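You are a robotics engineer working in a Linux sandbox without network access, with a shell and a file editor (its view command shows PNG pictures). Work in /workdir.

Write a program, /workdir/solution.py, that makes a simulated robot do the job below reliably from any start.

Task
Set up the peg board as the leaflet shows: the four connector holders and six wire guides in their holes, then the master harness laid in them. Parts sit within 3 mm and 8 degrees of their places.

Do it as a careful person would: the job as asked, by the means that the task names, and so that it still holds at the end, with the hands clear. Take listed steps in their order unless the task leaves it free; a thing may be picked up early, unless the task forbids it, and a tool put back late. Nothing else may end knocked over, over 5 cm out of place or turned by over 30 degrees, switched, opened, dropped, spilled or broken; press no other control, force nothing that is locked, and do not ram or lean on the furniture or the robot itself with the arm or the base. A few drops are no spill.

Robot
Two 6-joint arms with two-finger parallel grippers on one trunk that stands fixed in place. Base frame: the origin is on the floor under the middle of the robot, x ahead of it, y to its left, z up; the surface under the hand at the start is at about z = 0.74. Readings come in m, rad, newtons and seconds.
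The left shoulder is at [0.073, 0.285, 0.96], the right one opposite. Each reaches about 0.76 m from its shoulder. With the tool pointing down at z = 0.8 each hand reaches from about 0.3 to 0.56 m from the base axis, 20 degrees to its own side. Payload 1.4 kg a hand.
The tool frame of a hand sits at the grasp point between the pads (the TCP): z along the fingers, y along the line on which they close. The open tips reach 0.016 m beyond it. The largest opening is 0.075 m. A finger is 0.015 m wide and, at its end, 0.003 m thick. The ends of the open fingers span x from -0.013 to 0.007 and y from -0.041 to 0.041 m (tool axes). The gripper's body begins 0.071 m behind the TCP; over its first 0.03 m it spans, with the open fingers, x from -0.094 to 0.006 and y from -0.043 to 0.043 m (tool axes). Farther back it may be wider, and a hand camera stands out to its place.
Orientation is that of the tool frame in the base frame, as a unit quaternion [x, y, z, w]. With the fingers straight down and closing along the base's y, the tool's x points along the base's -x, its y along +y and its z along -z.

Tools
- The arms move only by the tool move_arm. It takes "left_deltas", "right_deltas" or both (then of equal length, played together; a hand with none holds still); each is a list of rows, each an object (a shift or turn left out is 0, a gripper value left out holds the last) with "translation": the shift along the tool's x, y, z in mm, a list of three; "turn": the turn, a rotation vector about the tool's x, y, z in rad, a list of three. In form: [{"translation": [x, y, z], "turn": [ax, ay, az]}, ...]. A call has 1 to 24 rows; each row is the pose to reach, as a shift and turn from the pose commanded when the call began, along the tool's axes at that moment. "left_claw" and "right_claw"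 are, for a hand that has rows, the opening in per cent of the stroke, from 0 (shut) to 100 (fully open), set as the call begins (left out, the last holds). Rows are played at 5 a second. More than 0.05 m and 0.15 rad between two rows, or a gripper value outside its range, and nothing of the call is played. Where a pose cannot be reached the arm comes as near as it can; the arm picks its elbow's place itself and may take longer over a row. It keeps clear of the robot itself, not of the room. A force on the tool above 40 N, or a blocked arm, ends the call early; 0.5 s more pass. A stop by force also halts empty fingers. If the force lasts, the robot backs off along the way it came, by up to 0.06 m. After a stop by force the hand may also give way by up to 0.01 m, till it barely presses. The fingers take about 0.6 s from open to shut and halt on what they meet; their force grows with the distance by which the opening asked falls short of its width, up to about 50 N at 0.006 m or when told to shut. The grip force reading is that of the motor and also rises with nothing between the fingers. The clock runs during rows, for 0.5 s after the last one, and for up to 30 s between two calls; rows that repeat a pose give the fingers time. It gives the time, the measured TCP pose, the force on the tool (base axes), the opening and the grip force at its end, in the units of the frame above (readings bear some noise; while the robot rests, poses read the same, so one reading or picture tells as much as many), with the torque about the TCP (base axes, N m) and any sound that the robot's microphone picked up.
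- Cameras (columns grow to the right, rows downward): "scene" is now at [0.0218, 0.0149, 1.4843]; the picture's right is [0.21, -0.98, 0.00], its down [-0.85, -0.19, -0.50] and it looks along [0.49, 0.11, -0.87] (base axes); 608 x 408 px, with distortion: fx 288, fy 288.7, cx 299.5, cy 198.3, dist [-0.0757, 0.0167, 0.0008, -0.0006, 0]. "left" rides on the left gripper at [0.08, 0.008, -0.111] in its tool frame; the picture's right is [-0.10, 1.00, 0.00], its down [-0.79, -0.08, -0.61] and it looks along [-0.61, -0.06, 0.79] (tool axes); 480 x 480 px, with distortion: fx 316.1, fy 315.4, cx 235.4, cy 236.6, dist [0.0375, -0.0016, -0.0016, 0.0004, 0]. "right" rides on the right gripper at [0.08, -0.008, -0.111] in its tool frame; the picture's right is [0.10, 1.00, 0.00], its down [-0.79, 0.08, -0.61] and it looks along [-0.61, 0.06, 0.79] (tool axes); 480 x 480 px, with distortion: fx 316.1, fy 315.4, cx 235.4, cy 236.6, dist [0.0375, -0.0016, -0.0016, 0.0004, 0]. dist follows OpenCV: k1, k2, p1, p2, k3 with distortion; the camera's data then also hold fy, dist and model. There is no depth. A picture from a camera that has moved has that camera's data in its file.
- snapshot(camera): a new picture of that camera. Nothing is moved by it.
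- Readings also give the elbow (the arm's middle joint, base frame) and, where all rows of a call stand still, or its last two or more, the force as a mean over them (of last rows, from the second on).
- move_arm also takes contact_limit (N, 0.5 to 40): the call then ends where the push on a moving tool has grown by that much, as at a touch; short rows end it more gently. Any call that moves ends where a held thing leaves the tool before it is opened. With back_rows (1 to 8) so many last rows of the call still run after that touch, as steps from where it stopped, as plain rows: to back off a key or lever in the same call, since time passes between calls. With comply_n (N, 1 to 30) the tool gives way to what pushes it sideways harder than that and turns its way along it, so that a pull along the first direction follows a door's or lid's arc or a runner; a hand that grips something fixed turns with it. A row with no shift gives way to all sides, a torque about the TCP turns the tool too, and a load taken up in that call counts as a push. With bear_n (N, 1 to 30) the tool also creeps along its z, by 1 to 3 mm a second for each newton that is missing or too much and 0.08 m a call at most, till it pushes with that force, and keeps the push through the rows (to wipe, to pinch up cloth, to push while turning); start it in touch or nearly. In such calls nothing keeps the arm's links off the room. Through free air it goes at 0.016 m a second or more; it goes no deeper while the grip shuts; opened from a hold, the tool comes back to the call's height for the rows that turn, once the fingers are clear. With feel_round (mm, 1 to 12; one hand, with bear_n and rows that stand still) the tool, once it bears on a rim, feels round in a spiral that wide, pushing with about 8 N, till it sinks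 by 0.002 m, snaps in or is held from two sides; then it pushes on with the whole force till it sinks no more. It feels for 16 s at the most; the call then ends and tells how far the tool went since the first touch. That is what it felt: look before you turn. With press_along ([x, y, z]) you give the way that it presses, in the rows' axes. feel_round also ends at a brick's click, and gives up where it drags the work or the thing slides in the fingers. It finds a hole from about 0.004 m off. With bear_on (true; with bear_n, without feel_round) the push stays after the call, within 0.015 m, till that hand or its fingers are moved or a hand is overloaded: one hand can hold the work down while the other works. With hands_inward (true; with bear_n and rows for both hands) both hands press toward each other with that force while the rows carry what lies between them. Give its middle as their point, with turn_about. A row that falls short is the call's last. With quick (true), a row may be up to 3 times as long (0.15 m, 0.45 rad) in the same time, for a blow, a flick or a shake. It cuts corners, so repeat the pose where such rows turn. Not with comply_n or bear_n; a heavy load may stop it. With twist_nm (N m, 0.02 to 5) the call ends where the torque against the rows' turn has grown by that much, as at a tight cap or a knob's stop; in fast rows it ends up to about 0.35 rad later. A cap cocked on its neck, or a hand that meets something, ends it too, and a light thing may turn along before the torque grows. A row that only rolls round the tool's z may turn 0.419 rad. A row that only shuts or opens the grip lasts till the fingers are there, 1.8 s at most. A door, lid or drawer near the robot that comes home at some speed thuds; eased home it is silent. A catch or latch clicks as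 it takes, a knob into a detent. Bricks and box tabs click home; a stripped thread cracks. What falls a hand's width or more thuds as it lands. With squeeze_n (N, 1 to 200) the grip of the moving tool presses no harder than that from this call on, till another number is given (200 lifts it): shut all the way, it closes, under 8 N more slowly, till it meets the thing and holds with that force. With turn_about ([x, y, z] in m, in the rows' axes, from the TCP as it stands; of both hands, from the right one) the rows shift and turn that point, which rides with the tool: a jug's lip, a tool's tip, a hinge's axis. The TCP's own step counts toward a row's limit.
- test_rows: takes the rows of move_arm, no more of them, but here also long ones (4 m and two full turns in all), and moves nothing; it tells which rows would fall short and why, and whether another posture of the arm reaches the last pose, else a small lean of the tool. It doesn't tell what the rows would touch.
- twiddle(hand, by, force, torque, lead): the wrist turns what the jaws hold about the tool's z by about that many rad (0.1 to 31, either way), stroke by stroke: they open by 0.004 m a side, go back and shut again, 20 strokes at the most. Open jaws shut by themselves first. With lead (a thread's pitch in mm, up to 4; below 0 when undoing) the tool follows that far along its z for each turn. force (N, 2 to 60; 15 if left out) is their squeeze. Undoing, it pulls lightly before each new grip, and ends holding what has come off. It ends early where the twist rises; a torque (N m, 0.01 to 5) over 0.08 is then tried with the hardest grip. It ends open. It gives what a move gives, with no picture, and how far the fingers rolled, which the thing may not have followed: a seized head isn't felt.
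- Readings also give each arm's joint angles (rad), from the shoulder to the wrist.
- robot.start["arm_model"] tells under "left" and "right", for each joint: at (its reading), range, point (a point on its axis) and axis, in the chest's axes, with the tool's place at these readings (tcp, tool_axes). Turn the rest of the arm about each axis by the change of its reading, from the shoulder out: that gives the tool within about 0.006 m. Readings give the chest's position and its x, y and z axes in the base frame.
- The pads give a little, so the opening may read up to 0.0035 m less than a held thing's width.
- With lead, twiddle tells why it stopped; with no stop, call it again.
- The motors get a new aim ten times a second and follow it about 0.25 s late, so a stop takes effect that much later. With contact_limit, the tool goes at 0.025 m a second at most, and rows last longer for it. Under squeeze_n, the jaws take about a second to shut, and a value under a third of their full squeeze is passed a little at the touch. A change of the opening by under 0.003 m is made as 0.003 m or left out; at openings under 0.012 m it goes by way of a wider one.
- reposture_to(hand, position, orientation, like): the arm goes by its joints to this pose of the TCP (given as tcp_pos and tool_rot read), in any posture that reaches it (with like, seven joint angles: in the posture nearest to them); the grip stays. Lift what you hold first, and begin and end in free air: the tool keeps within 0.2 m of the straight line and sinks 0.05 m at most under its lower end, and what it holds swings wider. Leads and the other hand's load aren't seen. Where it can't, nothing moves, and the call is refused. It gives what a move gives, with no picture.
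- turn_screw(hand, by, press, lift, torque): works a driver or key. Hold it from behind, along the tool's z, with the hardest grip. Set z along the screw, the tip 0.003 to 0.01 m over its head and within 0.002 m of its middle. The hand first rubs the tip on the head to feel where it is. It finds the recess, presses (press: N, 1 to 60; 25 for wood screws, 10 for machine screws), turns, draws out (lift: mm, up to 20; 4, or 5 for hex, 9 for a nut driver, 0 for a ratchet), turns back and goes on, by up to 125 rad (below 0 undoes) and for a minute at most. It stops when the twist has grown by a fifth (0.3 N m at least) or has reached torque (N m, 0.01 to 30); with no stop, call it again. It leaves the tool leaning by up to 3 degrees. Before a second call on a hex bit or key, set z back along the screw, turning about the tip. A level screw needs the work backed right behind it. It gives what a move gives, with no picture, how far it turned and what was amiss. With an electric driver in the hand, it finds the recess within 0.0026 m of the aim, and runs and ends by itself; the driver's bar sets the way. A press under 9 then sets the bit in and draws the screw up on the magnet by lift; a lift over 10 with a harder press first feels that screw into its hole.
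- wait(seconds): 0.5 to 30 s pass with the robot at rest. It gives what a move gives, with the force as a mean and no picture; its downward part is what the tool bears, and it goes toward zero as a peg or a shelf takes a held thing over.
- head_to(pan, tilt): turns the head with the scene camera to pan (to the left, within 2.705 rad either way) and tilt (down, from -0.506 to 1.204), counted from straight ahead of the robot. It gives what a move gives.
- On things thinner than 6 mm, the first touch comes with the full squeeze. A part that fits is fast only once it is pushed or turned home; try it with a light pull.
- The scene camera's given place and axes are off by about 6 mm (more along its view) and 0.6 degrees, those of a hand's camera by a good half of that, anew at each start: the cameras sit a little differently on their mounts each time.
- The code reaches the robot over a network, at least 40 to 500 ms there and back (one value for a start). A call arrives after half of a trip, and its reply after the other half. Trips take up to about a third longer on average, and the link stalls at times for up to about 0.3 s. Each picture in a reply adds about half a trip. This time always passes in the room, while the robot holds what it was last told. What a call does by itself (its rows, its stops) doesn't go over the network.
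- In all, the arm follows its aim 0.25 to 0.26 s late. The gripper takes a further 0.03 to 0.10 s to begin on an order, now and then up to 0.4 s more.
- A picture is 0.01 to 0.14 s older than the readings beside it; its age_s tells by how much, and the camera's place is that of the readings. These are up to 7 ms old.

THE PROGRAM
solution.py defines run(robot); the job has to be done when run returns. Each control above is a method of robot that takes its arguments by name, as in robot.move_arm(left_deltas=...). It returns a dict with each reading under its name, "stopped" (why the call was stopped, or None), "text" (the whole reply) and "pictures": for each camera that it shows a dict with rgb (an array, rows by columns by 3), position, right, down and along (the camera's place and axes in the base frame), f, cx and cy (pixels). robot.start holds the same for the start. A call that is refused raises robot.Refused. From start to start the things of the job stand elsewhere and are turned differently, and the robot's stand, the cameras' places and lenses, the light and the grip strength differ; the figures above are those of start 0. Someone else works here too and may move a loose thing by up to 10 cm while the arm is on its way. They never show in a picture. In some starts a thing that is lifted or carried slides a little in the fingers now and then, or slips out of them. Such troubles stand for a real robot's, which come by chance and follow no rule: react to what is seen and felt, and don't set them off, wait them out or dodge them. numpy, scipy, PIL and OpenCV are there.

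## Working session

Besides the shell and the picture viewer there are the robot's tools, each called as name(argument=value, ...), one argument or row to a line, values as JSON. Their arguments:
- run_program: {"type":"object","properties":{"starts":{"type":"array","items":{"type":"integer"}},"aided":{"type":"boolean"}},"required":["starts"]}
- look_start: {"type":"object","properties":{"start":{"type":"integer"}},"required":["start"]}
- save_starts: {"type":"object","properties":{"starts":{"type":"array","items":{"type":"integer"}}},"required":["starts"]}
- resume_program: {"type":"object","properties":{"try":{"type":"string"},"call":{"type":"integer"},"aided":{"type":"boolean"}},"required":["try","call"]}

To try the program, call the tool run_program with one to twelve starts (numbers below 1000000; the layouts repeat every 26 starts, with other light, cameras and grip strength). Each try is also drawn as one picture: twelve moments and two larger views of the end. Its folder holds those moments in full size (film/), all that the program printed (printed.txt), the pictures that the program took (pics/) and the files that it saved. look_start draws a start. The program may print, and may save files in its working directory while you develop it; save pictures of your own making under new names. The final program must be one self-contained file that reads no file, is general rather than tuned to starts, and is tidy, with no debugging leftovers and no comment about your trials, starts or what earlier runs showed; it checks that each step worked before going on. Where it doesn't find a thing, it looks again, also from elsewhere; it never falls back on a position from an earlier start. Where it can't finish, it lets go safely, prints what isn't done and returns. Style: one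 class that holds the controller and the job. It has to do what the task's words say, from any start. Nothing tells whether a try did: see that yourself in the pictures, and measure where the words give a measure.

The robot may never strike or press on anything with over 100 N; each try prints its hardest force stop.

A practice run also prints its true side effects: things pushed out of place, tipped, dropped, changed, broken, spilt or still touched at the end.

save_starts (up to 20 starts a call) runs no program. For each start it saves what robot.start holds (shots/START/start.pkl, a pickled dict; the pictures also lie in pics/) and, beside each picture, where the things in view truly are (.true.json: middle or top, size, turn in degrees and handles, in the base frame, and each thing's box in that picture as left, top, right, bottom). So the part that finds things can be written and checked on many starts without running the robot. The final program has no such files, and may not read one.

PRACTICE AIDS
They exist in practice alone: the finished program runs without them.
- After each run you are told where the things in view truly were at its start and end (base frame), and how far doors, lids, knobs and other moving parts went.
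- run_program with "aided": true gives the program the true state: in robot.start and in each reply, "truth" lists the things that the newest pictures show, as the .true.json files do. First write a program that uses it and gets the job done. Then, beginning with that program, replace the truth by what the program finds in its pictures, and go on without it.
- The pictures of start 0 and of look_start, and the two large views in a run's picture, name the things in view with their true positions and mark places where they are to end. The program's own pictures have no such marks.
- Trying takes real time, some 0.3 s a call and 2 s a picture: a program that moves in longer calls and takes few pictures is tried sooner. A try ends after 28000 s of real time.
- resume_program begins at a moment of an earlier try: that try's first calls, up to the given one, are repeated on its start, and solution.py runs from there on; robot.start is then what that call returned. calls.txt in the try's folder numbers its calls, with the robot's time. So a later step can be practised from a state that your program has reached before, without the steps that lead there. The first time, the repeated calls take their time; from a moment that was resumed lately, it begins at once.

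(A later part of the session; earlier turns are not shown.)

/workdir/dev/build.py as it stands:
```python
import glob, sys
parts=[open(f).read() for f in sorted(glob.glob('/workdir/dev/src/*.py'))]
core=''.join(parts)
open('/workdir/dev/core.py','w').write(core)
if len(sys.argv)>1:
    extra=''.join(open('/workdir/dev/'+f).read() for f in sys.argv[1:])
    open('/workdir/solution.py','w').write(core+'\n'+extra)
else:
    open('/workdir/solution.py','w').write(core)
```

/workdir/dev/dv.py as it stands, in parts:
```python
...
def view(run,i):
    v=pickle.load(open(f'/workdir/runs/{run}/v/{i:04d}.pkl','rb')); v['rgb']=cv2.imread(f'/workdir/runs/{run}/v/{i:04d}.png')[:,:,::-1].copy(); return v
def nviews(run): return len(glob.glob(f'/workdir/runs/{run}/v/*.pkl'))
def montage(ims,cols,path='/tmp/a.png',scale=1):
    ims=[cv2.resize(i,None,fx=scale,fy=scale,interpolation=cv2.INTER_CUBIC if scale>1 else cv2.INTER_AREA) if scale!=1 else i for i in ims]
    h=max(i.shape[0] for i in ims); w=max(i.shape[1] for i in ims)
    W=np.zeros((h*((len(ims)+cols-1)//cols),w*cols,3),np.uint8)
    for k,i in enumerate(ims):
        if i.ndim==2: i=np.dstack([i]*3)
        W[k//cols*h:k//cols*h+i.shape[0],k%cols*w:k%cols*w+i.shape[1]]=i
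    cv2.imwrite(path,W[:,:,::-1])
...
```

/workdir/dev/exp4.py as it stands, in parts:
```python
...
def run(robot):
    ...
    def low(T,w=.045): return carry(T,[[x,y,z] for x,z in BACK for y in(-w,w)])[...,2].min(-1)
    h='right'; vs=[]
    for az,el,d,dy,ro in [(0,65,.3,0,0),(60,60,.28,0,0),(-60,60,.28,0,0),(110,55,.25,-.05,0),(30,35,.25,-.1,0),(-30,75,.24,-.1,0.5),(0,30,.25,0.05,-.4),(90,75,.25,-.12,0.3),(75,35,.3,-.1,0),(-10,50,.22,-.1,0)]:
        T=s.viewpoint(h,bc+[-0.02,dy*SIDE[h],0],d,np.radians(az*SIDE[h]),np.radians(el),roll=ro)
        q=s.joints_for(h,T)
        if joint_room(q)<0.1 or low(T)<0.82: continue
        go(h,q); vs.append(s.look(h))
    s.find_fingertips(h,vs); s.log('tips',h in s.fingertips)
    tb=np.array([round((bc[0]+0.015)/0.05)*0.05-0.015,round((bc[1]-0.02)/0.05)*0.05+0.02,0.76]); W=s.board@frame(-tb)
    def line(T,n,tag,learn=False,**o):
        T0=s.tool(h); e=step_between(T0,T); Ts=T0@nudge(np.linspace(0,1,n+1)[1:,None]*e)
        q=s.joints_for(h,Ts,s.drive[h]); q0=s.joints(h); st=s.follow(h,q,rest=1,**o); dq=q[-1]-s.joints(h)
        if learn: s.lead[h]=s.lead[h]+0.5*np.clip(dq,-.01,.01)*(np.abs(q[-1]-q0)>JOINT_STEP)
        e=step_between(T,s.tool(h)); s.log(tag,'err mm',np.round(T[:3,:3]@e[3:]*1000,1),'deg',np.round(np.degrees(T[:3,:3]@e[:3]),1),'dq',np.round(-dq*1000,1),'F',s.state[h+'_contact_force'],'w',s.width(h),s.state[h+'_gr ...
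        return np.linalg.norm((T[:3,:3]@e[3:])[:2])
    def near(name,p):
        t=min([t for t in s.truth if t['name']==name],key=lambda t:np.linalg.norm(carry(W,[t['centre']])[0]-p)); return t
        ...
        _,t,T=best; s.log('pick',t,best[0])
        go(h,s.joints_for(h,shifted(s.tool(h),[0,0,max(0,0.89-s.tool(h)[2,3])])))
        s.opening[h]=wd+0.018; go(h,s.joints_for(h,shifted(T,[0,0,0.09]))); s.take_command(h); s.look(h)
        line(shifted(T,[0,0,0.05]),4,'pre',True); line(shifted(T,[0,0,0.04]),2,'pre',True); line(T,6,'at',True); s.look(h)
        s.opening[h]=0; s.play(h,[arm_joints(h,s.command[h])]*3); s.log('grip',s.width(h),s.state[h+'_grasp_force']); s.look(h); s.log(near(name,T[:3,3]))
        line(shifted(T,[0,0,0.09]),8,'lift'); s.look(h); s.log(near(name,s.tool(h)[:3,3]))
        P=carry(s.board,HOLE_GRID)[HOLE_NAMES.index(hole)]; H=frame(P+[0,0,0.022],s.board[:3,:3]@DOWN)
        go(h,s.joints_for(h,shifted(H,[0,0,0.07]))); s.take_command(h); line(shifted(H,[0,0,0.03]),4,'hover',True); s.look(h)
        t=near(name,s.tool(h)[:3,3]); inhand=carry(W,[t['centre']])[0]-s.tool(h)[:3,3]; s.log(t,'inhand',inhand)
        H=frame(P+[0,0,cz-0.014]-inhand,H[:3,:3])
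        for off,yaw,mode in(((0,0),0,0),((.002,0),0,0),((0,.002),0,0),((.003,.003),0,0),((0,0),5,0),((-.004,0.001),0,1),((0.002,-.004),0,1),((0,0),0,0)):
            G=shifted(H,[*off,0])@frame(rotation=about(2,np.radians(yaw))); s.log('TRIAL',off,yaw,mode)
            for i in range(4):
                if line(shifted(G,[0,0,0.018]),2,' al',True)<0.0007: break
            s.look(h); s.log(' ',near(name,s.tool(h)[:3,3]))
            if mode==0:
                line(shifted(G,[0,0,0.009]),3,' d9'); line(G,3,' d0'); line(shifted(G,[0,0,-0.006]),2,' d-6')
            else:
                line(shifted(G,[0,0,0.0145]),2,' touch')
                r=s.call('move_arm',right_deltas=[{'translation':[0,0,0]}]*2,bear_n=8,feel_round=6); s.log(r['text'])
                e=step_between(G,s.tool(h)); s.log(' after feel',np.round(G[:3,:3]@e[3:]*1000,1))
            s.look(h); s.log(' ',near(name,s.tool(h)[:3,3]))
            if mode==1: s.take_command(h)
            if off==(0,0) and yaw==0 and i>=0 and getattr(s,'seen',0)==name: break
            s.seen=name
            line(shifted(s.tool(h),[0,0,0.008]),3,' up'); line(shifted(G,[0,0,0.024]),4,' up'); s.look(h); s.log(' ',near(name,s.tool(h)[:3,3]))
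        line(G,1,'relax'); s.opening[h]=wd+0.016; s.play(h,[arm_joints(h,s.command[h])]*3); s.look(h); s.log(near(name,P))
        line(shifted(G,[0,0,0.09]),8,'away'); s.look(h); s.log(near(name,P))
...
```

```bash
cd /workdir/runs; grep -v "view [0-9]" 010_start10/log.txt | cut -c1-260 | head -150
```

```text
[8 13] [[ 1.      0.0054  0.      0.4255]
 [-0.0054  1.      0.     -0.012 ]
 [ 0.      0.      1.      0.76  ]
 [ 0.      0.      0.      1.    ]]
[28 49] tips True
[28 49] pick {'name': 'wire guide', 'centre': [0.354, -0.451, 0.768], 'size': [0.016, 0.028, 0.056], 'yaw': -33.0, 'tilt': 0, 'foot_top_z': [0.74, 0.796]} 0.6276839915321233
[33 58] pre err mm [-0.3  0.3 -0.5] deg [ 0.1  0.2 -0. ] dq [ 1.3  3.  -1.4  1.  -0.6  0.4] F [-0.3, 1.0, 1.8] w 0.0461 0.1 False
[34 59] pre err mm [ 0.1  0.1 -0.3] deg [ 0.1  0.1 -0. ] dq [-0.8  3.  -2.9  2.5 -0.6  0.5] F [-0.6, 0.7, 1.6] w 0.0461 0.0 False
[35 61] at err mm [-0.6  0.4 -0.1] deg [ 0.1  0.2 -0. ] dq [-0.2  1.8 -1.5  4.3 -0.2  0.8] F [0.7, 0.2, 1.7] w 0.0461 0.0 False
[37 62] grip 0.0274 58.3
[38 62] {'name': 'wire guide', 'centre': [0.354, -0.451, 0.768], 'size': [0.016, 0.028, 0.056], 'yaw': -33.0, 'tilt': 0, 'foot_top_z': [0.74, 0.796]}
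[39 65] lift err mm [-0.2  0.3  0.7] deg [-0.1 -0.5 -0.1] dq [  2.9 -10.8   9.   -6.6  -2.    1.8] F [0.3, -0.2, -2.0] w 0.0274 58.0 False
[40 65] {'name': 'wire guide', 'centre': [0.355, -0.451, 0.859], 'size': [0.016, 0.028, 0.056], 'yaw': -33.0, 'tilt': 1, 'foot_top_z': [0.831, 0.887]}
[43 71] hover err mm [0.9 0.8 2.6] deg [ 0.1 -0.4  0. ] dq [-0.7 -6.3  0.  -2.3  4.3  0.6] F [-0.3, -0.2, 1.3] w 0.0274 58.2 False
[44 71] {'name': 'wire guide', 'centre': [0.439, -0.073, 0.808], 'size': [0.016, 0.028, 0.056], 'yaw': 0.0, 'tilt': 1, 'foot_top_z': [0.78, 0.837]} inhand [ 0.0034  0.006  -0.0067]
[44 71] TRIAL (0, 0) 0 0
[45 72]  al err mm [-0.1  1.8  1.5] deg [ 0.  -0.1 -0.1] dq [-0.1 -1.4 -5.3  4.7 -1.7  3.5] F [4.3, 3.2, -1.6] w 0.0274 57.9 False
[46 74]  al err mm [-0.8 -0.8 -3.6] deg [ 0.1  0.1 -0. ] dq [ -1.1   1.7  13.3 -14.   -2.6  -0.8] F [0.3, -0.1, 1.6] w 0.0274 57.8 False
[47 75]  al err mm [-2.4 -1.3 -1.1] deg [-0.2  0.4  0.1] dq [ 3.8 -1.6  7.3  3.4  0.5 -1.5] F [-1.1, -0.4, -1.5] w 0.0274 58.5 False
[48 76]  al err mm [-1.5 -1.1 -1.6] deg [-0.2  0.3  0.1] dq [-0.4  1.7  5.9 -2.4  1.7 -1.5] F [-4.0, -2.8, 0.3] w 0.0274 57.4 False
[49 76]   {'name': 'wire guide', 'centre': [0.435, -0.083, 0.791], 'size': [0.016, 0.028, 0.056], 'yaw': 0.0, 'tilt': 0, 'foot_top_z': [0.763, 0.819]}
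[50 78]  d9 err mm [ 0.9 -0.2  5.2] deg [ 0.1 -0.4  0. ] dq [  0.1 -12.2   0.6   4.6   1.8  -1.3] F [-2.5, -1.3, 4.2] w 0.0274 57.8 False
[51 79]  d0 err mm [ 0.8  0.4 14. ] deg [ 0.2 -0.4  0.1] dq [ -0.1 -26.7 -10.3  29.   -2.1  -1.8] F [0.2, -0.5, 8.4] w 0.0274 58.0 False
[52 80]  d-6 err mm [ 0.7  0.5 19.7] deg [ 0.2 -0.4  0.1] dq [ -0.2 -36.  -16.9  45.4  -0.4  -1.9] F [1.0, -1.5, 10.5] w 0.0274 58.3 False
[53 80]   {'name': 'wire guide', 'centre': [0.437, -0.082, 0.789], 'size': [0.016, 0.028, 0.056], 'yaw': 0.0, 'tilt': 1, 'foot_top_z': [0.761, 0.817]}
[54 82]  up err mm [ 0.1  0.4 -1.5] deg [-0.1  0.3 -0. ] dq [ -1.1   8.1 -10.7   8.6  -2.2   0.3] F [0.8, -1.2, -2.2] w 0.0274 58.5 False
[55 84]  up err mm [-1.8 -1.  -2.6] deg [-0.3  0.6  0.1] dq [ 1.4  6.3  0.3  3.8  0.8 -1.7] F [1.4, 0.1, -2.2] w 0.0274 57.9 False
[56 84]   {'name': 'wire guide', 'centre': [0.434, -0.082, 0.795], 'size': [0.016, 0.028, 0.056], 'yaw': 0.0, 'tilt': 0, 'foot_top_z': [0.767, 0.823]}
[56 84] TRIAL (0.002, 0) 0 0
[57 85]  al err mm [1.8 2.  4.4] deg [ 0.3 -0.5  0.1] dq [-3.6 -3.3 -9.8  3.3 -0.7  0.4] F [-5.5, -3.1, 1.8] w 0.0274 57.9 False
[58 86]  al err mm [1.8 1.8 1.3] deg [ 0.2 -0.5  0. ] dq [ 1.5 -2.  -2.7 -4.4  2.6  2.4] F [-0.8, 0.0, 1.0] w 0.0274 57.6 False
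[59 88]  al err mm [ 0.5 -0.1  0.7] deg [-0.  -0.1 -0.2] dq [-0.5 -0.1 -3.   5.   1.5  3.6] F [-0.8, -0.6, 2.0] w 0.0274 57.5 False
[60 88]   {'name': 'wire guide', 'centre': [0.438, -0.082, 0.793], 'size': [0.016, 0.028, 0.056], 'yaw': 0.0, 'tilt': 0, 'foot_top_z': [0.765, 0.821]}
[61 89]  d9 err mm [-0.7 -0.4  5.5] deg [-0.1  0.4 -0.1] dq [  3.9  -4.7 -13.1  22.   -2.5   0.9] F [3.7, 1.5, 7.1] w 0.0274 58.0 False
[62 91]  d0 err mm [-0.7 -0.3 14. ] deg [-0.1  0.3  0. ] dq [  0.7 -18.9 -22.3  47.4  -0.4  -1.8] F [3.3, 0.4, 9.1] w 0.0274 57.9 False
[63 92]  d-6 err mm [-0.8 -0.4 19.8] deg [-0.1  0.3  0.3] dq [ -1.  -28.9 -28.   62.6  -2.3  -5.2] F [4.5, 2.1, 12.0] w 0.0274 58.2 False
[64 92]   {'name': 'wire guide', 'centre': [0.437, -0.082, 0.789], 'size': [0.016, 0.028, 0.056], 'yaw': 0.0, 'tilt': 0, 'foot_top_z': [0.761, 0.817]}
[65 93]  up err mm [-2.8 -0.8 -5.5] deg [-0.3  0.6  0.2] dq [ 2.1  6.3  8.6 -3.3  0.  -1.7] F [0.4, -0.2, -2.3] w 0.0274 58.0 False
[66 95]  up err mm [-3.2 -1.3 -4.7] deg [-0.5  1.   0.4] dq [-4.3 12.3 -1.   6.8  0.4 -4.6] F [0.8, 1.2, -3.0] w 0.0274 57.9 False
[67 95]   {'name': 'wire guide', 'centre': [0.434, -0.082, 0.793], 'size': [0.016, 0.028, 0.056], 'yaw': 0.0, 'tilt': 1, 'foot_top_z': [0.765, 0.822]}
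[67 95] TRIAL (0, 0.002) 0 0
[68 97]  al err mm [ 1.  -1.5 -0.8] deg [-0.1  0.2 -0.1] dq [ 1.7  6.5 -7.4  3.1  1.3 -2. ] F [5.8, 3.2, -0.8] w 0.0274 57.2 False
[69 98]  al err mm [-0.  0. -1.] deg [-0.1  0.2 -0.1] dq [ 0.   5.9 -6.   4.4  0.1  2. ] F [4.3, 1.6, -0.2] w 0.0274 57.8 False
[70 98]   {'name': 'wire guide', 'centre': [0.435, -0.079, 0.791], 'size': [0.016, 0.028, 0.056], 'yaw': 0.0, 'tilt': 0, 'foot_top_z': [0.763, 0.819]}
[71 99]  d9 err mm [-1.7 -0.5  4.4] deg [-0.2  0.3 -0.1] dq [ 0.6 -8.4 -2.1 15.9  0.7  1.8] F [4.2, 1.5, 6.9] w 0.0274 58.0 False
[72 101]  d0 err mm [-1.8 -0.5 13. ] deg [-0.1  0.2 -0.1] dq [  0.7 -24.5  -8.1  36.    0.4   1.6] F [3.9, 2.4, 10.0] w 0.0274 58.0 False
[73 102]  d-6 err mm [-2.  -0.6 18.5] deg [-0.1  0.2 -0. ] dq [  0.6 -34.6 -12.2  50.7   0.4   1.4] F [3.5, 0.4, 12.6] w 0.0274 58.0 False
[74 102]   {'name': 'wire guide', 'centre': [0.434, -0.08, 0.789], 'size': [0.016, 0.028, 0.056], 'yaw': 0.0, 'tilt': 0, 'foot_top_z': [0.761, 0.817]}
[75 104]  up err mm [-2.  -1.1 -2.8] deg [-0.2  0.4 -0. ] dq [-0.8  2.7  7.4 -0.2  0.4  0.1] F [0.0, 0.1, -2.3] w 0.0274 57.8 False
[76 105]  up err mm [-2.8 -1.2 -2. ] deg [-0.2  0.2  0.1] dq [-3.9 -4.5 17.4 -8.1  0.8 -2.6] F [0.9, 0.6, -1.8] w 0.0274 58.2 False
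[77 105]   {'name': 'wire guide', 'centre': [0.433, -0.08, 0.796], 'size': [0.016, 0.028, 0.056], 'yaw': 0.0, 'tilt': 0, 'foot_top_z': [0.768, 0.824]}
[77 105] TRIAL (0.003, 0.003) 0 0
[78 107]  al err mm [-0.5 -1.5  1. ] deg [-0.1  0.1 -0.1] dq [-2.4 -3.   5.9  0.9  0.1 -0. ] F [-6.9, -2.5, -0.4] w 0.0274 57.8 False
[79 108]  al err mm [-0.6 -1.6  1.1] deg [-0.1  0.1 -0. ] dq [ 3.7 -5.9  6.4  0.8  0.4 -2.1] F [-5.0, -3.5, 1.4] w 0.0274 57.6 False
[80 109]  al err mm [-0.9 -1.8 -0.5] deg [-0.2  0.2 -0. ] dq [-2.4 -1.4  5.8  0.1  0.9 -1.9] F [-5.7, -3.5, -0.1] w 0.0274 57.8 False
[81 110]  al err mm [-1.3 -0.7 -0.3] deg [-0.1  0.2  0.1] dq [ 0.6 -1.5  4.5  1.   1.  -2. ] F [-4.3, -3.5, 0.1] w 0.0274 57.1 False
[82 110]   {'name': 'wire guide', 'centre': [0.437, -0.079, 0.792], 'size': [0.016, 0.028, 0.056], 'yaw': 0.0, 'tilt': 0, 'foot_top_z': [0.764, 0.82]}
[83 112]  d9 err mm [1.8 1.5 5.2] deg [ 0.2 -0.6  0.1] dq [ 1.5 -9.7 -4.7  1.2  1.3 -0.1] F [-1.0, -1.1, 4.8] w 0.0274 58.2 False
[84 113]  d0 err mm [ 1.6  1.9 13.7] deg [ 0.4 -0.5  0.1] dq [ -4.1 -22.9 -16.   28.1  -3.8  -1. ] F [-1.1, -0.8, 8.6] w 0.0274 57.9 False
[85 114]  d-6 err mm [ 1.9  1.4 19.4] deg [ 0.3 -0.5  0.1] dq [ -0.6 -32.6 -21.6  43.4   0.5  -1.1] F [1.7, 1.6, 10.8] w 0.0274 57.9 False
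[86 114]   {'name': 'wire guide', 'centre': [0.441, -0.077, 0.789], 'size': [0.016, 0.028, 0.056], 'yaw': 0.0, 'tilt': 1, 'foot_top_z': [0.761, 0.817]}
[87 116]  up err mm [ 0.9 -0.8 -4.1] deg [-0.2 -0.  -0.1] dq [-1.2  7.4 -0.7 -4.9  4.8  0.3] F [0.5, 0.3, -2.6] w 0.0274 57.9 False
[88 118]  up err mm [ 0.5 -0.5 -3.8] deg [-0.1  0.  -0. ] dq [-0.9  6.6  2.4 -8.7 -0.2 -0.3] F [0.5, 0.7, -2.5] w 0.0274 57.9 False
[89 118]   {'name': 'wire guide', 'centre': [0.439, -0.079, 0.794], 'size': [0.016, 0.028, 0.056], 'yaw': 0.0, 'tilt': 0, 'foot_top_z': [0.766, 0.822]}
[89 118] TRIAL (0, 0) 5 0
[90 119]  al err mm [ 1.7  0.7 -1.6] deg [ 0.3 -0.   0.4] dq [-1.3  8.  -6.9 -5.8 -5.9 -7. ] F [6.4, 3.8, -0.9] w 0.0274 58.2 False
[91 120]  al err mm [ 1.6 -0.1 -1. ] deg [-0.1 -0.2 -0.4] dq [ 3.1  4.5 -4.5 -0.9  5.8  5.8] F [6.0, 2.7, -1.0] w 0.0274 57.4 False
[92 122]  al err mm [-0.  -0.5 -0.4] deg [-0.   0.  -0.3] dq [-0.3 -0.5  2.8 -2.1 -2.5  2.9] F [6.3, 3.7, -1.4] w 0.0274 57.5 False
[93 122]   {'name': 'wire guide', 'centre': [0.436, -0.083, 0.791], 'size': [0.016, 0.028, 0.056], 'yaw': -5.0, 'tilt': 0, 'foot_top_z': [0.763, 0.82]}
[94 123]  d9 err mm [2.3 0.7 5.4] deg [ 0.3 -0.5 -0.1] dq [-1.2 -7.8 -5.3  3.7 -1.2 -0.6] F [0.3, -0.2, 4.1] w 0.0274 58.1 False
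[95 125]  d0 err mm [ 2.2  0.9 14. ] deg [ 0.4 -0.5  0.1] dq [ -1.8 -24.4 -14.8  27.8  -2.8  -2.9] F [-0.1, 0.6, 7.9] w 0.0274 58.0 False
[96 126]  d-6 err mm [ 2.2  0.9 19.7] deg [ 0.4 -0.5  0. ] dq [ -1.  -34.2 -21.1  44.1   0.9  -1. ] F [2.7, 0.3, 11.2] w 0.0274 58.1 False
[97 126]   {'name': 'wire guide', 'centre': [0.438, -0.081, 0.789], 'size': [0.016, 0.028, 0.056], 'yaw': -5.0, 'tilt': 1, 'foot_top_z': [0.761, 0.817]}
[98 127]  up err mm [-2.4 -0.5 -2.6] deg [-0.4  0.6  0.1] dq [ 1.9  4.3 -1.3  8.2  1.7  0.2] F [-0.2, -0.6, -2.3] w 0.0274 57.8 False
[99 129]  up err mm [-1.2 -0.2 -1.1] deg [-0.1  0.1  0.1] dq [-4.2 -0.3  5.3 -2.2  0.9  0.2] F [0.6, 0.2, -3.5] w 0.0274 58.1 False
[100 129]   {'name': 'wire guide', 'centre': [0.434, -0.082, 0.797], 'size': [0.016, 0.028, 0.056], 'yaw': -5.0, 'tilt': 0, 'foot_top_z': [0.769, 0.825]}
[100 129] TRIAL (-0.004, 0.001) 0 1
[101 130]  al err mm [ 1.6 -2.7  1.5] deg [-0.  -0.1 -0.4] dq [-1.9 -3.   1.3 -0.5  1.  -1.1] F [-0.6, -0.5, 0.5] w 0.0274 57.9 False
[102 132]  al err mm [0.2 0.4 0.4] deg [ 0.1 -0.2  0.2] dq [ 0.8 -3.2  3.8 -4.9 -1.9 -3.3] F [-0.7, -1.0, 1.5] w 0.0274 58.2 False
[103 132]   {'name': 'wire guide', 'centre': [0.432, -0.08, 0.793], 'size': [0.016, 0.028, 0.056], 'yaw': 0.0, 'tilt': 1, 'foot_top_z': [0.765, 0.821]}
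[104 133]  touch err mm [-0.6  0.2  1.3] deg [ 0.1 -0.1  0.2] dq [ 1.1 -3.   3.5 -0.1 -0.6 -1.4] F [-2.4, -1.1, 1.3] w 0.0274 57.7 False
[105 151] clock: 150.8
left_tcp_pos: [0.1647, 0.535, 1.0224]
left_tool_rot: [-0.542, 0.834, 0.057, 0.088]
left_contact_force: [0.5, 0.8, -0.7]
left_mean force: [0.41, 0.39, 0.2]
left_moment: [-0.01, -0.02, 0.04]
left_width: 0.0749
left_grasp_force: 0.0
left_joint angles: [-1.152, -0.068, 0.0, 1.709, 1.293, 1.573, 0.002]
left_elbow: [0.061, 0.3021, 1.223]
right_tcp_pos: [0.4193, -0.0787, 0.7961]
right_tool_rot: [0.0, 1.0, 0.023, 0.017]
right_contact_force: [5.3, 1.3, 10.2]
right_mean force: [-0.39, -0.95, 9.39]
right_moment: [-0.01, -0.06, 0.04]
right_width: 0.0274
right_grasp_force: 58.3
right_joint angles: [0.492, 0.836, 0.0, 1.379, 0.874, 1.546, 0.494]
right_elbow: [0.25, -0.1979, 1.1372]
right joints allow a turn about the tool's z of: [1.571, -2.618]
the right tool went since the first touch: [-0.0007, -0.0014, 0.0]
chest position: [-0.0001, -0.0, 0.9602]
chest axes: [[1.0, 0.0, 0.0001], [0.0, 1.0, 0.0], [-0.0001, 0.0, 1.0]]
head pan, tilt: [-0.148, 1.051]
[105 151]  after feel [-1.5 -2.3 14. ]
[106 151]   {'name': 'wire guide', 'centre': [0.43, -0.081, 0.789], 'size': [0.016, 0.028, 0.056], 'yaw': 0.0, 'tilt': 4, 'foot_top_z': [0.76, 0.818]}
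[108 153]  up err mm [-0.1  0.2 -1.3] deg [ 0.1 -0.   0. ] dq [-0.4 -1.1  1.1 -1.9 -1.7  0.1] F [1.7, 0.5, -2.0] w 0.0274 57.7 False
[109 155]  up err mm [-0.8 -0.4  1.9] deg [-0.1 -0.2  0.2] dq [ 1.8 -6.5  8.4 -2.   5.4 -0.4] F [-6.9, -3.8, 1.0] w 0.0274 57.7 False
[110 155]   {'name': 'wire guide', 'centre': [0.431, -0.081, 0.8], 'size': [0.016, 0.028, 0.056], 'yaw': 0.0, 'tilt': 1, 'foot_top_z': [0.772, 0.829]}
[110 155] TRIAL (0.002, -0.004) 0 1
[111 156]  al err mm [-1.4  0.5  1.2] deg [-0.1  0.1  0.2] dq [-2.8 -3.7  1.9  2.6 -0.7 -2.7] F [-6.0, -2.6, 1.4] w 0.0274 57.4 False
[112 158]  al err mm [-0.9  0.1  1.2] deg [-0.1  0.   0.2] dq [ 1.6 -3.5  1.7  2.3  1.2 -1.2] F [-5.5, -2.6, 0.0] w 0.0274 57.7 False
[113 159]  al err mm [-0.5 -0.   1.1] deg [-0.1 -0.   0.1] dq [ 1.1 -3.   1.1  1.3  1.3 -1.2] F [-6.0, -1.9, 0.7] w 0.0274 57.8 False
[114 159]   {'name': 'wire guide', 'centre': [0.437, -0.085, 0.794], 'size': [0.016, 0.028, 0.056], 'yaw': 0.0, 'tilt': 0, 'foot_top_z': [0.766, 0.822]}
[115 160]  touch err mm [2.2 1.  1.6] deg [ 0.3 -0.6  0.1] dq [ 0.  -4.  -0.4 -6.1 -0.4 -1.5] F [0.3, 1.2, 2.1] w 0.0274 57.8 False
[116 178] clock: 178.0
left_tcp_pos: [0.1647, 0.535, 1.0225]
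left_tool_rot: [-0.542, 0.834, 0.057, 0.088]
left_contact_force: [1.2, 0.5, -0.2]
left_mean force: [0.41, 0.3, 0.06]
left_moment: [-0.02, 0.03, 0.01]
left_width: 0.0749
left_grasp_force: 0.1
left_joint angles: [-1.152, -0.07, 0.0, 1.709, 1.293, 1.571, 0.002]
left_elbow: [0.061, 0.3021, 1.223]
right_tcp_pos: [0.4281, -0.083, 0.796]
right_tool_rot: [0.002, 1.0, 0.023, 0.02]
right_contact_force: [5.3, 2.6, 9.7]
right_mean force: [-0.18, -0.51, 9.36]
right_moment: [0.0, -0.06, 0.01]
right_width: 0.0274
right_grasp_force: 58.0
right_joint angles: [0.476, 0.852, 0.0, 1.353, 0.88, 1.548, 0.48]
right_elbow: [0.2539, -0.1999, 1.1342]
right joints allow a turn about the tool's z of: [1.571, -2.618]
the right tool went since the first touch: [-0.0008, -0.0015, 0.0]
chest position: [-0.0001, -0.0, 0.9602]
chest axes: [[1.0, 0.0, 0.0001], [0.0, 1.0, 0.0], [-0.0001, 0.0, 1.0]]
head pan, tilt: [-0.148, 1.051]
[116 178]  after feel [-0.2  0.3 13.8]
[117 178]   {'name': 'wire guide', 'centre': [0.439, -0.086, 0.789], 'size': [0.016, 0.028, 0.056], 'yaw': 0.0, 'tilt': 4, 'foot_top_z': [0.76, 0.818]}
[119 180]  up err mm [-1.6 -1.  -5.2] deg [-0.2  0.5 -0. ] dq [-0.3  7.7  4.2 -2.8  0.2  0.2] F [1.4, -0.6, -2.3] w 0.0274 57.9 False
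[120 182]  up err mm [ 1.1 -1.8 -0. ] deg [ 0.1 -0.3  0.1] dq [ 1.6 -2.2  7.5 -8.   3.1 -3.3] F [-4.6, -3.0, 0.0] w 0.0274 57.9 False
[121 182]   {'name': 'wire guide', 'centre': [0.439, -0.087, 0.798], 'size': [0.016, 0.028, 0.056], 'yaw': 0.0, 'tilt': 1, 'foot_top_z': [0.77, 0.826]}
[121 182] TRIAL (0, 0) 0 0
[122 183]  al err mm [ 0.   1.  -0.4] deg [ 0.  -0.1  0.4] dq [ 2.6  1.6 -1.6 -4.5 -0.1 -3.6] F [0.4, -0.5, 2.0] w 0.0274 58.2 False
[123 185]  al err mm [-0.6  0.4 -0.3] deg [-0.   0.1  0.1] dq [-4.3  0.4  0.4  2.6 -1.6 -0.6] F [4.0, 1.4, -1.2] w 0.0274 58.1 False
[124 185]   {'name': 'wire guide', 'centre': [0.435, -0.081, 0.791], 'size': [0.016, 0.028, 0.056], 'yaw': 0.0, 'tilt': 0, 'foot_top_z': [0.763, 0.819]}
[125 186]  d9 err mm [0.1 1.  5.7] deg [ 0.3 -0.1 -0.2] dq [  0.3 -10.4  -2.7   8.5  -4.3   3.1] F [0.3, -0.7, 4.6] w 0.0274 58.2 False
```

```bash
cd /workdir/runs; for r in 010_start10 010_start5; do grep -E "TRIAL|'name'|d-6|after feel|inhand" $r/log.txt | sed "s/'size.*'yaw'/yaw/" | cut -c1-150 | awk '/d-6|after feel/{getline n; print $0 " || " n; next} /TRIAL|inhand/{print}' | sed "s/deg \[[^]]*\]//; s/dq \[[^]]*\]//; s/{'name': //" | cut -c1-230; done; cd ../dev; python3 -c "
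from dv import *
ims=[]
for r in('010_start10','010_start5'):
  for i in range(1,nviews(r)+1):
    v=view(r,i)
    if v['call'] in (49,53,74,70,125,128,129): print(r,i,v['call'],v['fixed']); ims.append(v['rgb'][200:400,140:340][::-1,::-1].copy())
montage(ims[:8],4,scale=2.4)"
```

```text
[44 71] 'wire guide', 'centre': [0.439, -0.073, 0.808], yaw: 0.0, 'tilt': 1, 'foot_top_z': [0.78, 0.837]} inhand [ 0.0034  0.006  -0.0067]
[44 71] TRIAL (0, 0) 0 0
[52 80]  d-6 err mm [ 0.7  0.5 19.7]   F [1.0, -1.5, 10.5] w 0.0274 58.3 False || [53 80]   'wire guide', 'centre': [0.437, -0.082, 0.789], yaw: 0.0, 'tilt': 1, 'foot_top_z': [0.761, 0.817]}
[56 84] TRIAL (0.002, 0) 0 0
[63 92]  d-6 err mm [-0.8 -0.4 19.8]   F [4.5, 2.1, 12.0] w 0.0274 58.2 False || [64 92]   'wire guide', 'centre': [0.437, -0.082, 0.789], yaw: 0.0, 'tilt': 0, 'foot_top_z': [0.761, 0.817]}
[67 95] TRIAL (0, 0.002) 0 0
[73 102]  d-6 err mm [-2.  -0.6 18.5]   F [3.5, 0.4, 12.6] w 0.0274 58.0 False || [74 102]   'wire guide', 'centre': [0.434, -0.08, 0.789], yaw: 0.0, 'tilt': 0, 'foot_top_z': [0.761, 0.817]}
[77 105] TRIAL (0.003, 0.003) 0 0
[85 114]  d-6 err mm [ 1.9  1.4 19.4]   F [1.7, 1.6, 10.8] w 0.0274 57.9 False || [86 114]   'wire guide', 'centre': [0.441, -0.077, 0.789], yaw: 0.0, 'tilt': 1, 'foot_top_z': [0.761, 0.817]}
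[89 118] TRIAL (0, 0) 5 0
[96 126]  d-6 err mm [ 2.2  0.9 19.7]   F [2.7, 0.3, 11.2] w 0.0274 58.1 False || [97 126]   'wire guide', 'centre': [0.438, -0.081, 0.789], yaw: -5.0, 'tilt': 1, 'foot_top_z': [0.761, 0.817]}
[100 129] TRIAL (-0.004, 0.001) 0 1
[105 151]  after feel [-1.5 -2.3 14. ] || [106 151]   'wire guide', 'centre': [0.43, -0.081, 0.789], yaw: 0.0, 'tilt': 4, 'foot_top_z': [0.76, 0.818]}
[110 155] TRIAL (0.002, -0.004) 0 1
[116 178]  after feel [-0.2  0.3 13.8] || [117 178]   'wire guide', 'centre': [0.439, -0.086, 0.789], yaw: 0.0, 'tilt': 4, 'foot_top_z': [0.76, 0.818]}
[121 182] TRIAL (0, 0) 0 0
[127 189]  d-6 err mm [ 0.3  0.7 19.7]   F [1.6, -0.1, 11.2] w 0.0274 58.1 False || [128 189]   'wire guide', 'centre': [0.436, -0.08, 0.789], yaw: 0.0, 'tilt': 1, 'foot_top_z': [0.761, 0.817]}
[149 216] 'connector holder', 'centre': [0.486, -0.122, 0.799], yaw: 180.0, 'tilt': 1, 'foot_top_z': [0.778, 0.82]} inhand [ 0.0017  0.0068 -
[149 216] TRIAL (0, 0) 0 0
[157 226]  d-6 err mm [-1.  -0.3 19.5]   F [2.3, 0.2, 9.4] w 0.0331 58.2 False || [158 226]   'connector holder', 'centre': [0.485, -0.132, 0.782], yaw: 180.0, 'tilt': 1, 'foot_top_z': [0.761, 0.803]}
[161 229] TRIAL (0.002, 0) 0 0
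[169 238]  d-6 err mm [ 2.4  0.4 19.9]   F [4.6, 1.2, 11.6] w 0.0331 57.4 False || [170 238]   'connector holder', 'centre': [0.49, -0.132, 0.782], yaw: 179.0, 'tilt': 0, 'foot_top_z': [0.761, 0.803]}
[173 242] TRIAL (0, 0.002) 0 0
[181 251]  d-6 err mm [ 2.3  1.2 19.5]   F [5.5, 1.6, 10.8] w 0.0331 58.1 False || [182 251]   'connector holder', 'centre': [0.488, -0.129, 0.782], yaw: 180.0, 'tilt': 0, 'foot_top_z': [0.761, 0.803]}
[185 254] TRIAL (0.003, 0.003) 0 0
[190 260]  d-6 err mm [ 3.3  1.3 20. ]   F [4.8, 0.6, 10.9] w 0.0331 58.3 False || [191 260]   'connector holder', 'centre': [0.492, -0.128, 0.782], yaw: 179.0, 'tilt': 1, 'foot_top_z': [0.761, 0.803]}
[194 263] TRIAL (0, 0) 5 0
[202 273]  d-6 err mm [-0.6  0.3 19.9]   F [-4.1, -1.1, 8.0] w 0.0331 57.7 False || [203 273]   'connector holder', 'centre': [0.485, -0.132, 0.782], yaw: 175.0, 'tilt': 1, 'foot_top_z': [0.761, 0.803]}
[206 276] TRIAL (-0.004, 0.001) 0 1
[211 298]  after feel [-0.3 -4.2 13.4] || [212 298]   'connector holder', 'centre': [0.481, -0.132, 0.782], yaw: -179.0, 'tilt': 3, 'foot_top_z': [0.76, 0.804]}
[216 302] TRIAL (0.002, -0.004) 0 1
[223 326]  after feel [ 1.2 -4.1 13.9] || [224 326]   'connector holder', 'centre': [0.489, -0.136, 0.782], yaw: -180.0, 'tilt': 2, 'foot_top_z': [0.76, 0.804]}
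[228 330] TRIAL (0, 0) 0 0
[236 339]  d-6 err mm [-0.8 -0.5 20. ]   F [4.5, 1.4, 11.7] w 0.0331 58.3 False || [237 339]   'connector holder', 'centre': [0.485, -0.133, 0.782], yaw: 180.0, 'tilt': 1, 'foot_top_z': [0.761, 0.803]}
[47 96] 'wire guide', 'centre': [0.435, -0.225, 0.806], yaw: 180.0, 'tilt': 2, 'foot_top_z': [0.778, 0.834]} inhand [-0.0008  0.0046 -0.0063]
[47 96] TRIAL (0, 0) 0 0
[55 108]  d-6 err mm [ 0.6  0.3 19.7]   F [-0.1, 1.3, 12.2] w 0.0273 56.8 False || [56 108]   'wire guide', 'centre': [0.435, -0.23, 0.789], yaw: 180.0, 'tilt': 2, 'foot_top_z': [0.761, 0.818]}
[59 112] TRIAL (0.002, 0) 0 0
[64 120]  d-6 err mm [ 1.3 -0.1 20. ]   F [-2.2, 0.4, 12.4] w 0.0273 57.1 False || [65 120]   'wire guide', 'centre': [0.438, -0.23, 0.789], yaw: 180.0, 'tilt': 2, 'foot_top_z': [0.761, 0.818]}
[68 124] TRIAL (0, 0.002) 0 0
[76 136]  d-6 err mm [ 0.4  0.9 20. ]   F [-1.1, 1.2, 12.8] w 0.0273 57.1 False || [77 136]   'wire guide', 'centre': [0.435, -0.227, 0.789], yaw: -180.0, 'tilt': 1, 'foot_top_z': [0.761, 0.817]}
[80 140] TRIAL (0.003, 0.003) 0 0
[87 151]  d-6 err mm [ 0.9  0.  19.9]   F [-0.9, -1.0, 13.0] w 0.0273 56.6 False || [88 151]   'wire guide', 'centre': [0.439, -0.227, 0.789], yaw: 180.0, 'tilt': 1, 'foot_top_z': [0.761, 0.817]}
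[91 155] TRIAL (0, 0) 5 0
[97 164]  d-6 err mm [ 0.3  0.1 20. ]   F [-0.4, 1.2, 13.0] w 0.0273 57.2 False || [98 164]   'wire guide', 'centre': [0.435, -0.23, 0.789], yaw: 175.0, 'tilt': 1, 'foot_top_z': [0.761, 0.817]}
[101 169] TRIAL (-0.004, 0.001) 0 1
[105 191]  after feel [-2.5 -4.5 14.4] || [106 191]   'wire guide', 'centre': [0.428, -0.231, 0.789], yaw: -179.0, 'tilt': 3, 'foot_top_z': [0.76, 0.818]}
[110 196] TRIAL (0.002, -0.004) 0 1
[117 223]  after feel [ 0.2 -3.4 14.7] || [118 223]   'wire guide', 'centre': [0.436, -0.235, 0.789], yaw: 180.0, 'tilt': 4, 'foot_top_z': [0.76, 0.818]}
[122 229] TRIAL (0, 0) 0 0
[130 241]  d-6 err mm [ 0.4  0.1 19.9]   F [0.4, 1.3, 13.6] w 0.0273 57.3 False || [131 241]   'wire guide', 'centre': [0.435, -0.231, 0.789], yaw: -180.0, 'tilt': 1, 'foot_top_z': [0.761, 0.817]}
[152 274] 'connector holder', 'centre': [0.488, -0.274, 0.798], yaw: 0.0, 'tilt': 1, 'foot_top_z': [0.777, 0.82]} inhand [ 0.0013  0.0051 -0.
[152 274] TRIAL (0, 0) 0 0
[160 287]  d-6 err mm [ 0.3 -1.5 18.1]   F [-1.5, -0.2, 10.4] w 0.0334 56.7 False || [161 287]   'connector holder', 'centre': [0.485, -0.283, 0.782], yaw: -1.0, 'tilt': 1, 'foot_top_z': [0.761, 0.804]}
[164 291] TRIAL (0.002, 0) 0 0
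[169 299]  d-6 err mm [ 2.2  0.8 18.3]   F [2.2, 0.0, 12.1] w 0.0334 57.1 False || [170 299]   'connector holder', 'centre': [0.489, -0.28, 0.782], yaw: 0.0, 'tilt': 1, 'foot_top_z': [0.76, 0.804]}
[173 303] TRIAL (0, 0.002) 0 0
[181 315]  d-6 err mm [ 0.7 -0.3 18.5]   F [1.1, -1.0, 10.4] w 0.0334 55.7 False || [182 315]   'connector holder', 'centre': [0.486, -0.279, 0.782], yaw: 0.0, 'tilt': 1, 'foot_top_z': [0.761, 0.804]}
[185 319] TRIAL (0.003, 0.003) 0 0
[191 328]  d-6 err mm [ 1.4  0.2 18.4]   F [-2.0, -1.1, 8.6] w 0.0334 56.9 False || [192 328]   'connector holder', 'centre': [0.49, -0.278, 0.782], yaw: 0.0, 'tilt': 1, 'foot_top_z': [0.761, 0.804]}
[195 332] TRIAL (0, 0) 5 0
[200 340]  d-6 err mm [ 2.   0.3 17.9]   F [1.4, 0.5, 10.4] w 0.0334 56.1 False || [201 340]   'connector holder', 'centre': [0.487, -0.281, 0.782], yaw: -6.0, 'tilt': 1, 'foot_top_z': [0.761, 0.804]}
[204 344] TRIAL (-0.004, 0.001) 0 1
[209 369]  after feel [ 6.3 -3.1 11.1] || [210 369]   'connector holder', 'centre': [0.487, -0.279, 0.782], yaw: 1.0, 'tilt': 1, 'foot_top_z': [0.761, 0.803]}
[214 374] TRIAL (0.002, -0.004) 0 1
[221 401]  after feel [-1.2 -2.  12.4] || [222 401]   'connector holder', 'centre': [0.486, -0.286, 0.782], yaw: 0.0, 'tilt': 2, 'foot_top_z': [0.76, 0.804]}
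[226 407] TRIAL (0, 0) 0 0
[234 419]  d-6 err mm [ 3.2  0.3 18.5]   F [1.3, -0.5, 10.3] w 0.0334 56.8 False || [235 419]   'connector holder', 'centre': [0.488, -0.281, 0.782], yaw: 0.0, 'tilt': 1, 'foot_top_z': [0.76, 0.804]}
010_start10 17 49 True
010_start10 18 53 True
010_start10 23 70 True
010_start10 24 74 True
010_start10 39 128 True
```

View /tmp/a.png

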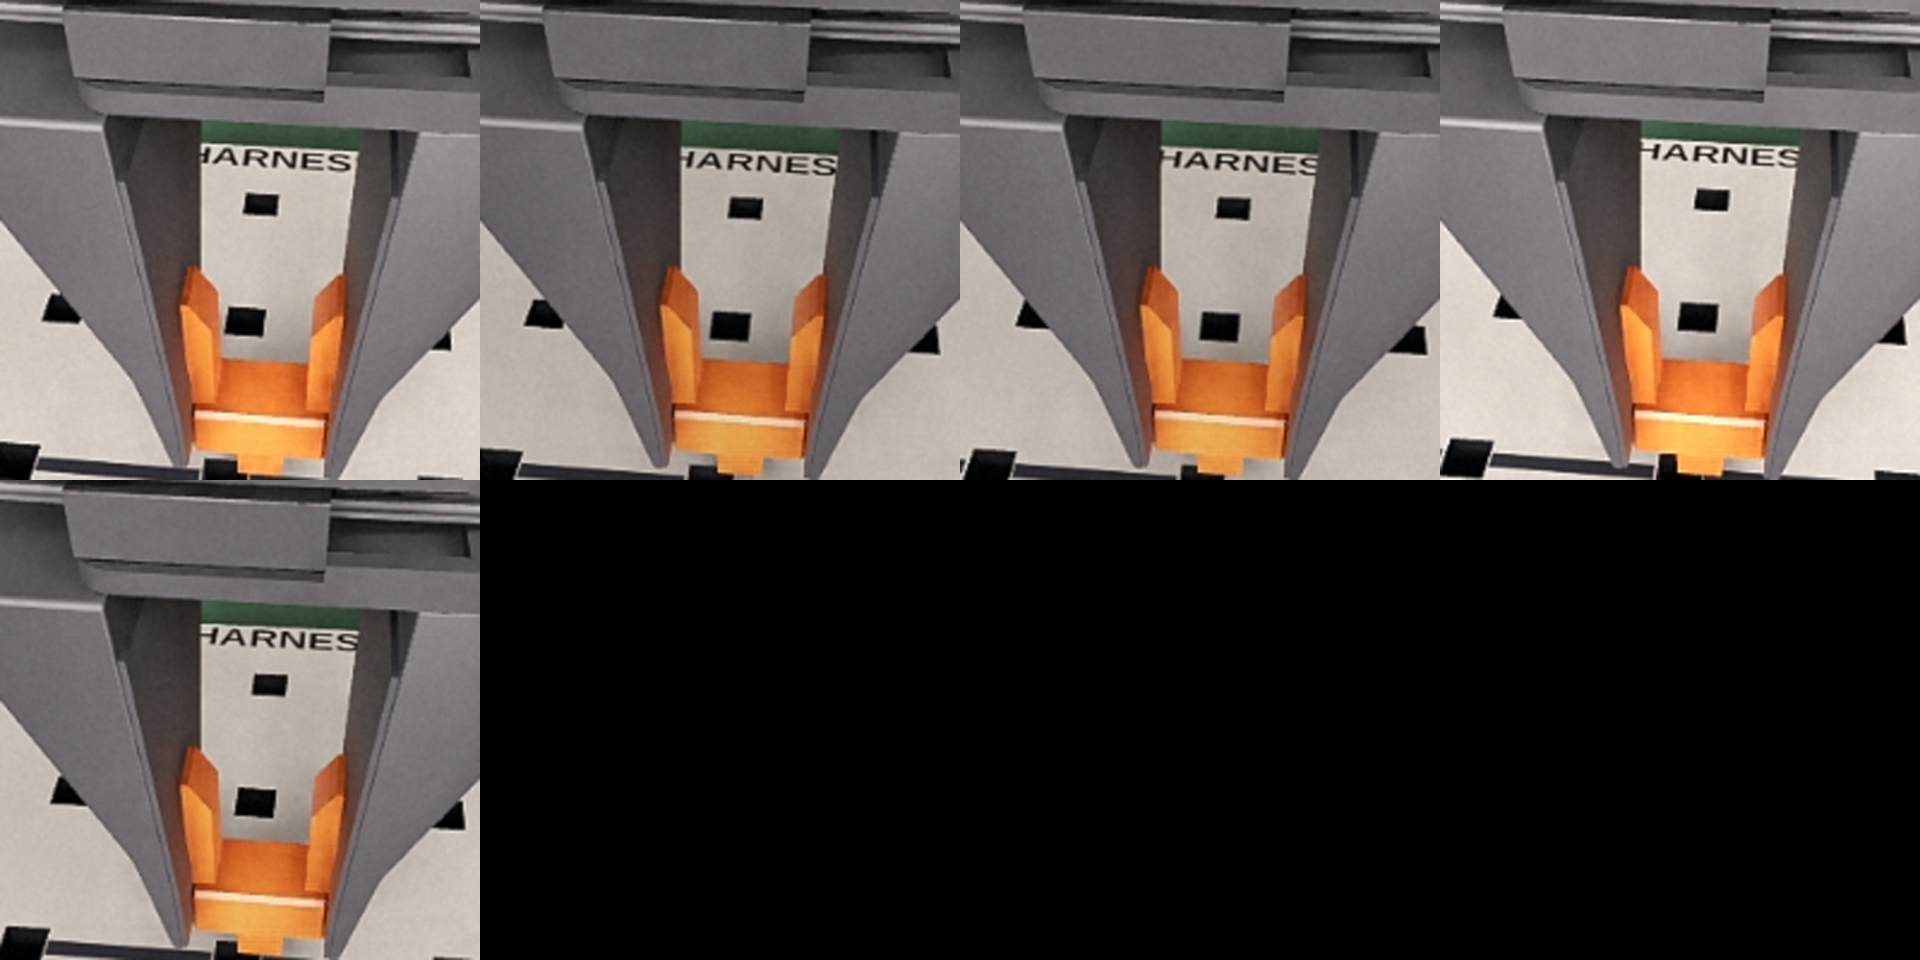

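```bash
cd /workdir/dev; sed -i 's|round((bc\[1\]-0.02)/0.05)\*0.05+0.02,0.76\]|round((bc[1]-0.025)/0.05)*0.05+0.0255,0.761]|' exp4.py; sed -i "s|s.log(t,'inhand',inhand)|s.log(t,'inhand',inhand); inhand[1]=0|; s|s.log(r\['text'\])|s.log([l for l in r['text'].split(chr(10)) if 'touch' in l])|" exp4.py; grep -n "tb=" exp4.py; python3 build.py spy.py exp4.py
```

```text
19:    tb=np.array([round((bc[0]+0.015)/0.05)*0.05-0.015,round((bc[1]-0.025)/0.05)*0.05+0.0255,0.761]); W=s.board@frame(-tb)
```

run_program(
  starts=[10,5],
  aided=true,
)

```text
start 10: the program ran to its end; ended at 339 s after 235 calls; force stops 0; side effects: none; picture: runs/011_start10/film.png
truly, at the start (base frame, m): wire guide middle [0.354, -0.451, 0.768], turned -33.0 degrees; wire guide middle [0.568, -0.238, 0.768], turned 117.0 degrees; wire guide middle [0.634, -0.193, 0.768], turned -88.0 degrees; wire guide middle [0.62, -0.08, 0.768], turned -19.0 degrees; wire guide middle [0.408, -0.433, 0.768], turned 113.0 degrees; wire guide middle [0.704, -0.333, 0.768], turned -109.0 degrees; connector holder middle [0.551, -0.478, 0.761], turned -21.0 degrees; connector holder middle [0.422, -0.227, 0.757], turned -178.0 degrees; connector holder middle [0.633, -0.307, 0.761], turned 129.0 degrees; connector holder middle [0.437, -0.488, 0.761], turned 153.0 degrees; master harness middle [0.445, 0.374, 0.748], turned 41.0 degrees; wire spool middle [0.32, -0.735, 0.77], turned 0.0 degrees; peg stand middle [0.435, -0.33, 0.75], turned -90.0 degrees
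truly, at the end (base frame, m): wire guide middle [0.396, -0.074, 0.769], turned -178.0 degrees; wire guide middle [0.568, -0.238, 0.768], turned 117.0 degrees; wire guide middle [0.634, -0.193, 0.768], turned -88.0 degrees; wire guide middle [0.62, -0.08, 0.768], turned -19.0 degrees; wire guide middle [0.455, -0.423, 0.754], turned 91.0 degrees; wire guide middle [0.704, -0.333, 0.768], turned -109.0 degrees; connector holder middle [0.551, -0.478, 0.761], turned -21.0 degrees; connector holder middle [0.422, -0.227, 0.757], turned -178.0 degrees; connector holder middle [0.633, -0.307, 0.761], turned 129.0 degrees; connector holder middle [0.486, -0.124, 0.782], turned -180.0 degrees; master harness middle [0.445, 0.374, 0.748], turned 41.0 degrees; wire spool middle [0.32, -0.735, 0.77], turned 0.0 degrees; parts bin middle [0.34, 0.725, 0.777], turned -178.0 degrees; peg stand middle [0.435, -0.33, 0.75], turned -90.0 degrees

start 5: the program ran to its end; ended at 428 s after 240 calls; force stops 0; side effects: none; picture: runs/011_start5/film.png
truly, at the start (base frame, m): wire guide middle [0.276, -0.364, 0.768], turned -158.0 degrees; wire guide middle [0.268, -0.478, 0.768], turned -48.0 degrees; wire guide middle [0.272, -0.209, 0.768], turned -158.0 degrees; wire guide middle [0.389, -0.588, 0.768], turned 78.0 degrees; wire guide middle [0.698, -0.483, 0.768], turned -81.0 degrees; wire guide middle [0.424, -0.642, 0.768], turned -108.0 degrees; connector holder middle [0.624, -0.361, 0.761], turned 90.0 degrees; connector holder middle [0.447, -0.584, 0.761], turned 14.0 degrees; connector holder middle [0.541, -0.666, 0.761], turned -88.0 degrees; connector holder middle [0.673, -0.433, 0.761], turned 44.0 degrees; master harness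 middle [0.411, 0.234, 0.748], turned -101.0 degrees; peg stand middle [0.435, -0.48, 0.75], turned -90.0 degrees
truly, at the end (base frame, m): wire guide middle [0.276, -0.364, 0.768], turned -158.0 degrees; wire guide middle [0.268, -0.478, 0.768], turned -48.0 degrees; wire guide middle [0.272, -0.209, 0.768], turned -158.0 degrees; wire guide middle [0.393, -0.215, 0.769], turned -70.0 degrees; wire guide middle [0.698, -0.483, 0.768], turned -81.0 degrees; wire guide middle [0.424, -0.642, 0.768], turned -108.0 degrees; connector holder middle [0.624, -0.361, 0.761], turned 90.0 degrees; connector holder middle [0.487, -0.276, 0.782], turned 0.0 degrees; connector holder middle [0.541, -0.666, 0.761], turned -88.0 degrees; connector holder middle [0.673, -0.433, 0.761], turned 44.0 degrees; master harness middle [0.411, 0.234, 0.748], turned -101.0 degrees; parts bin middle [0.34, 0.575, 0.777], turned -178.0 degrees; peg stand middle [0.435, -0.48, 0.75], turned -90.0 degrees
```

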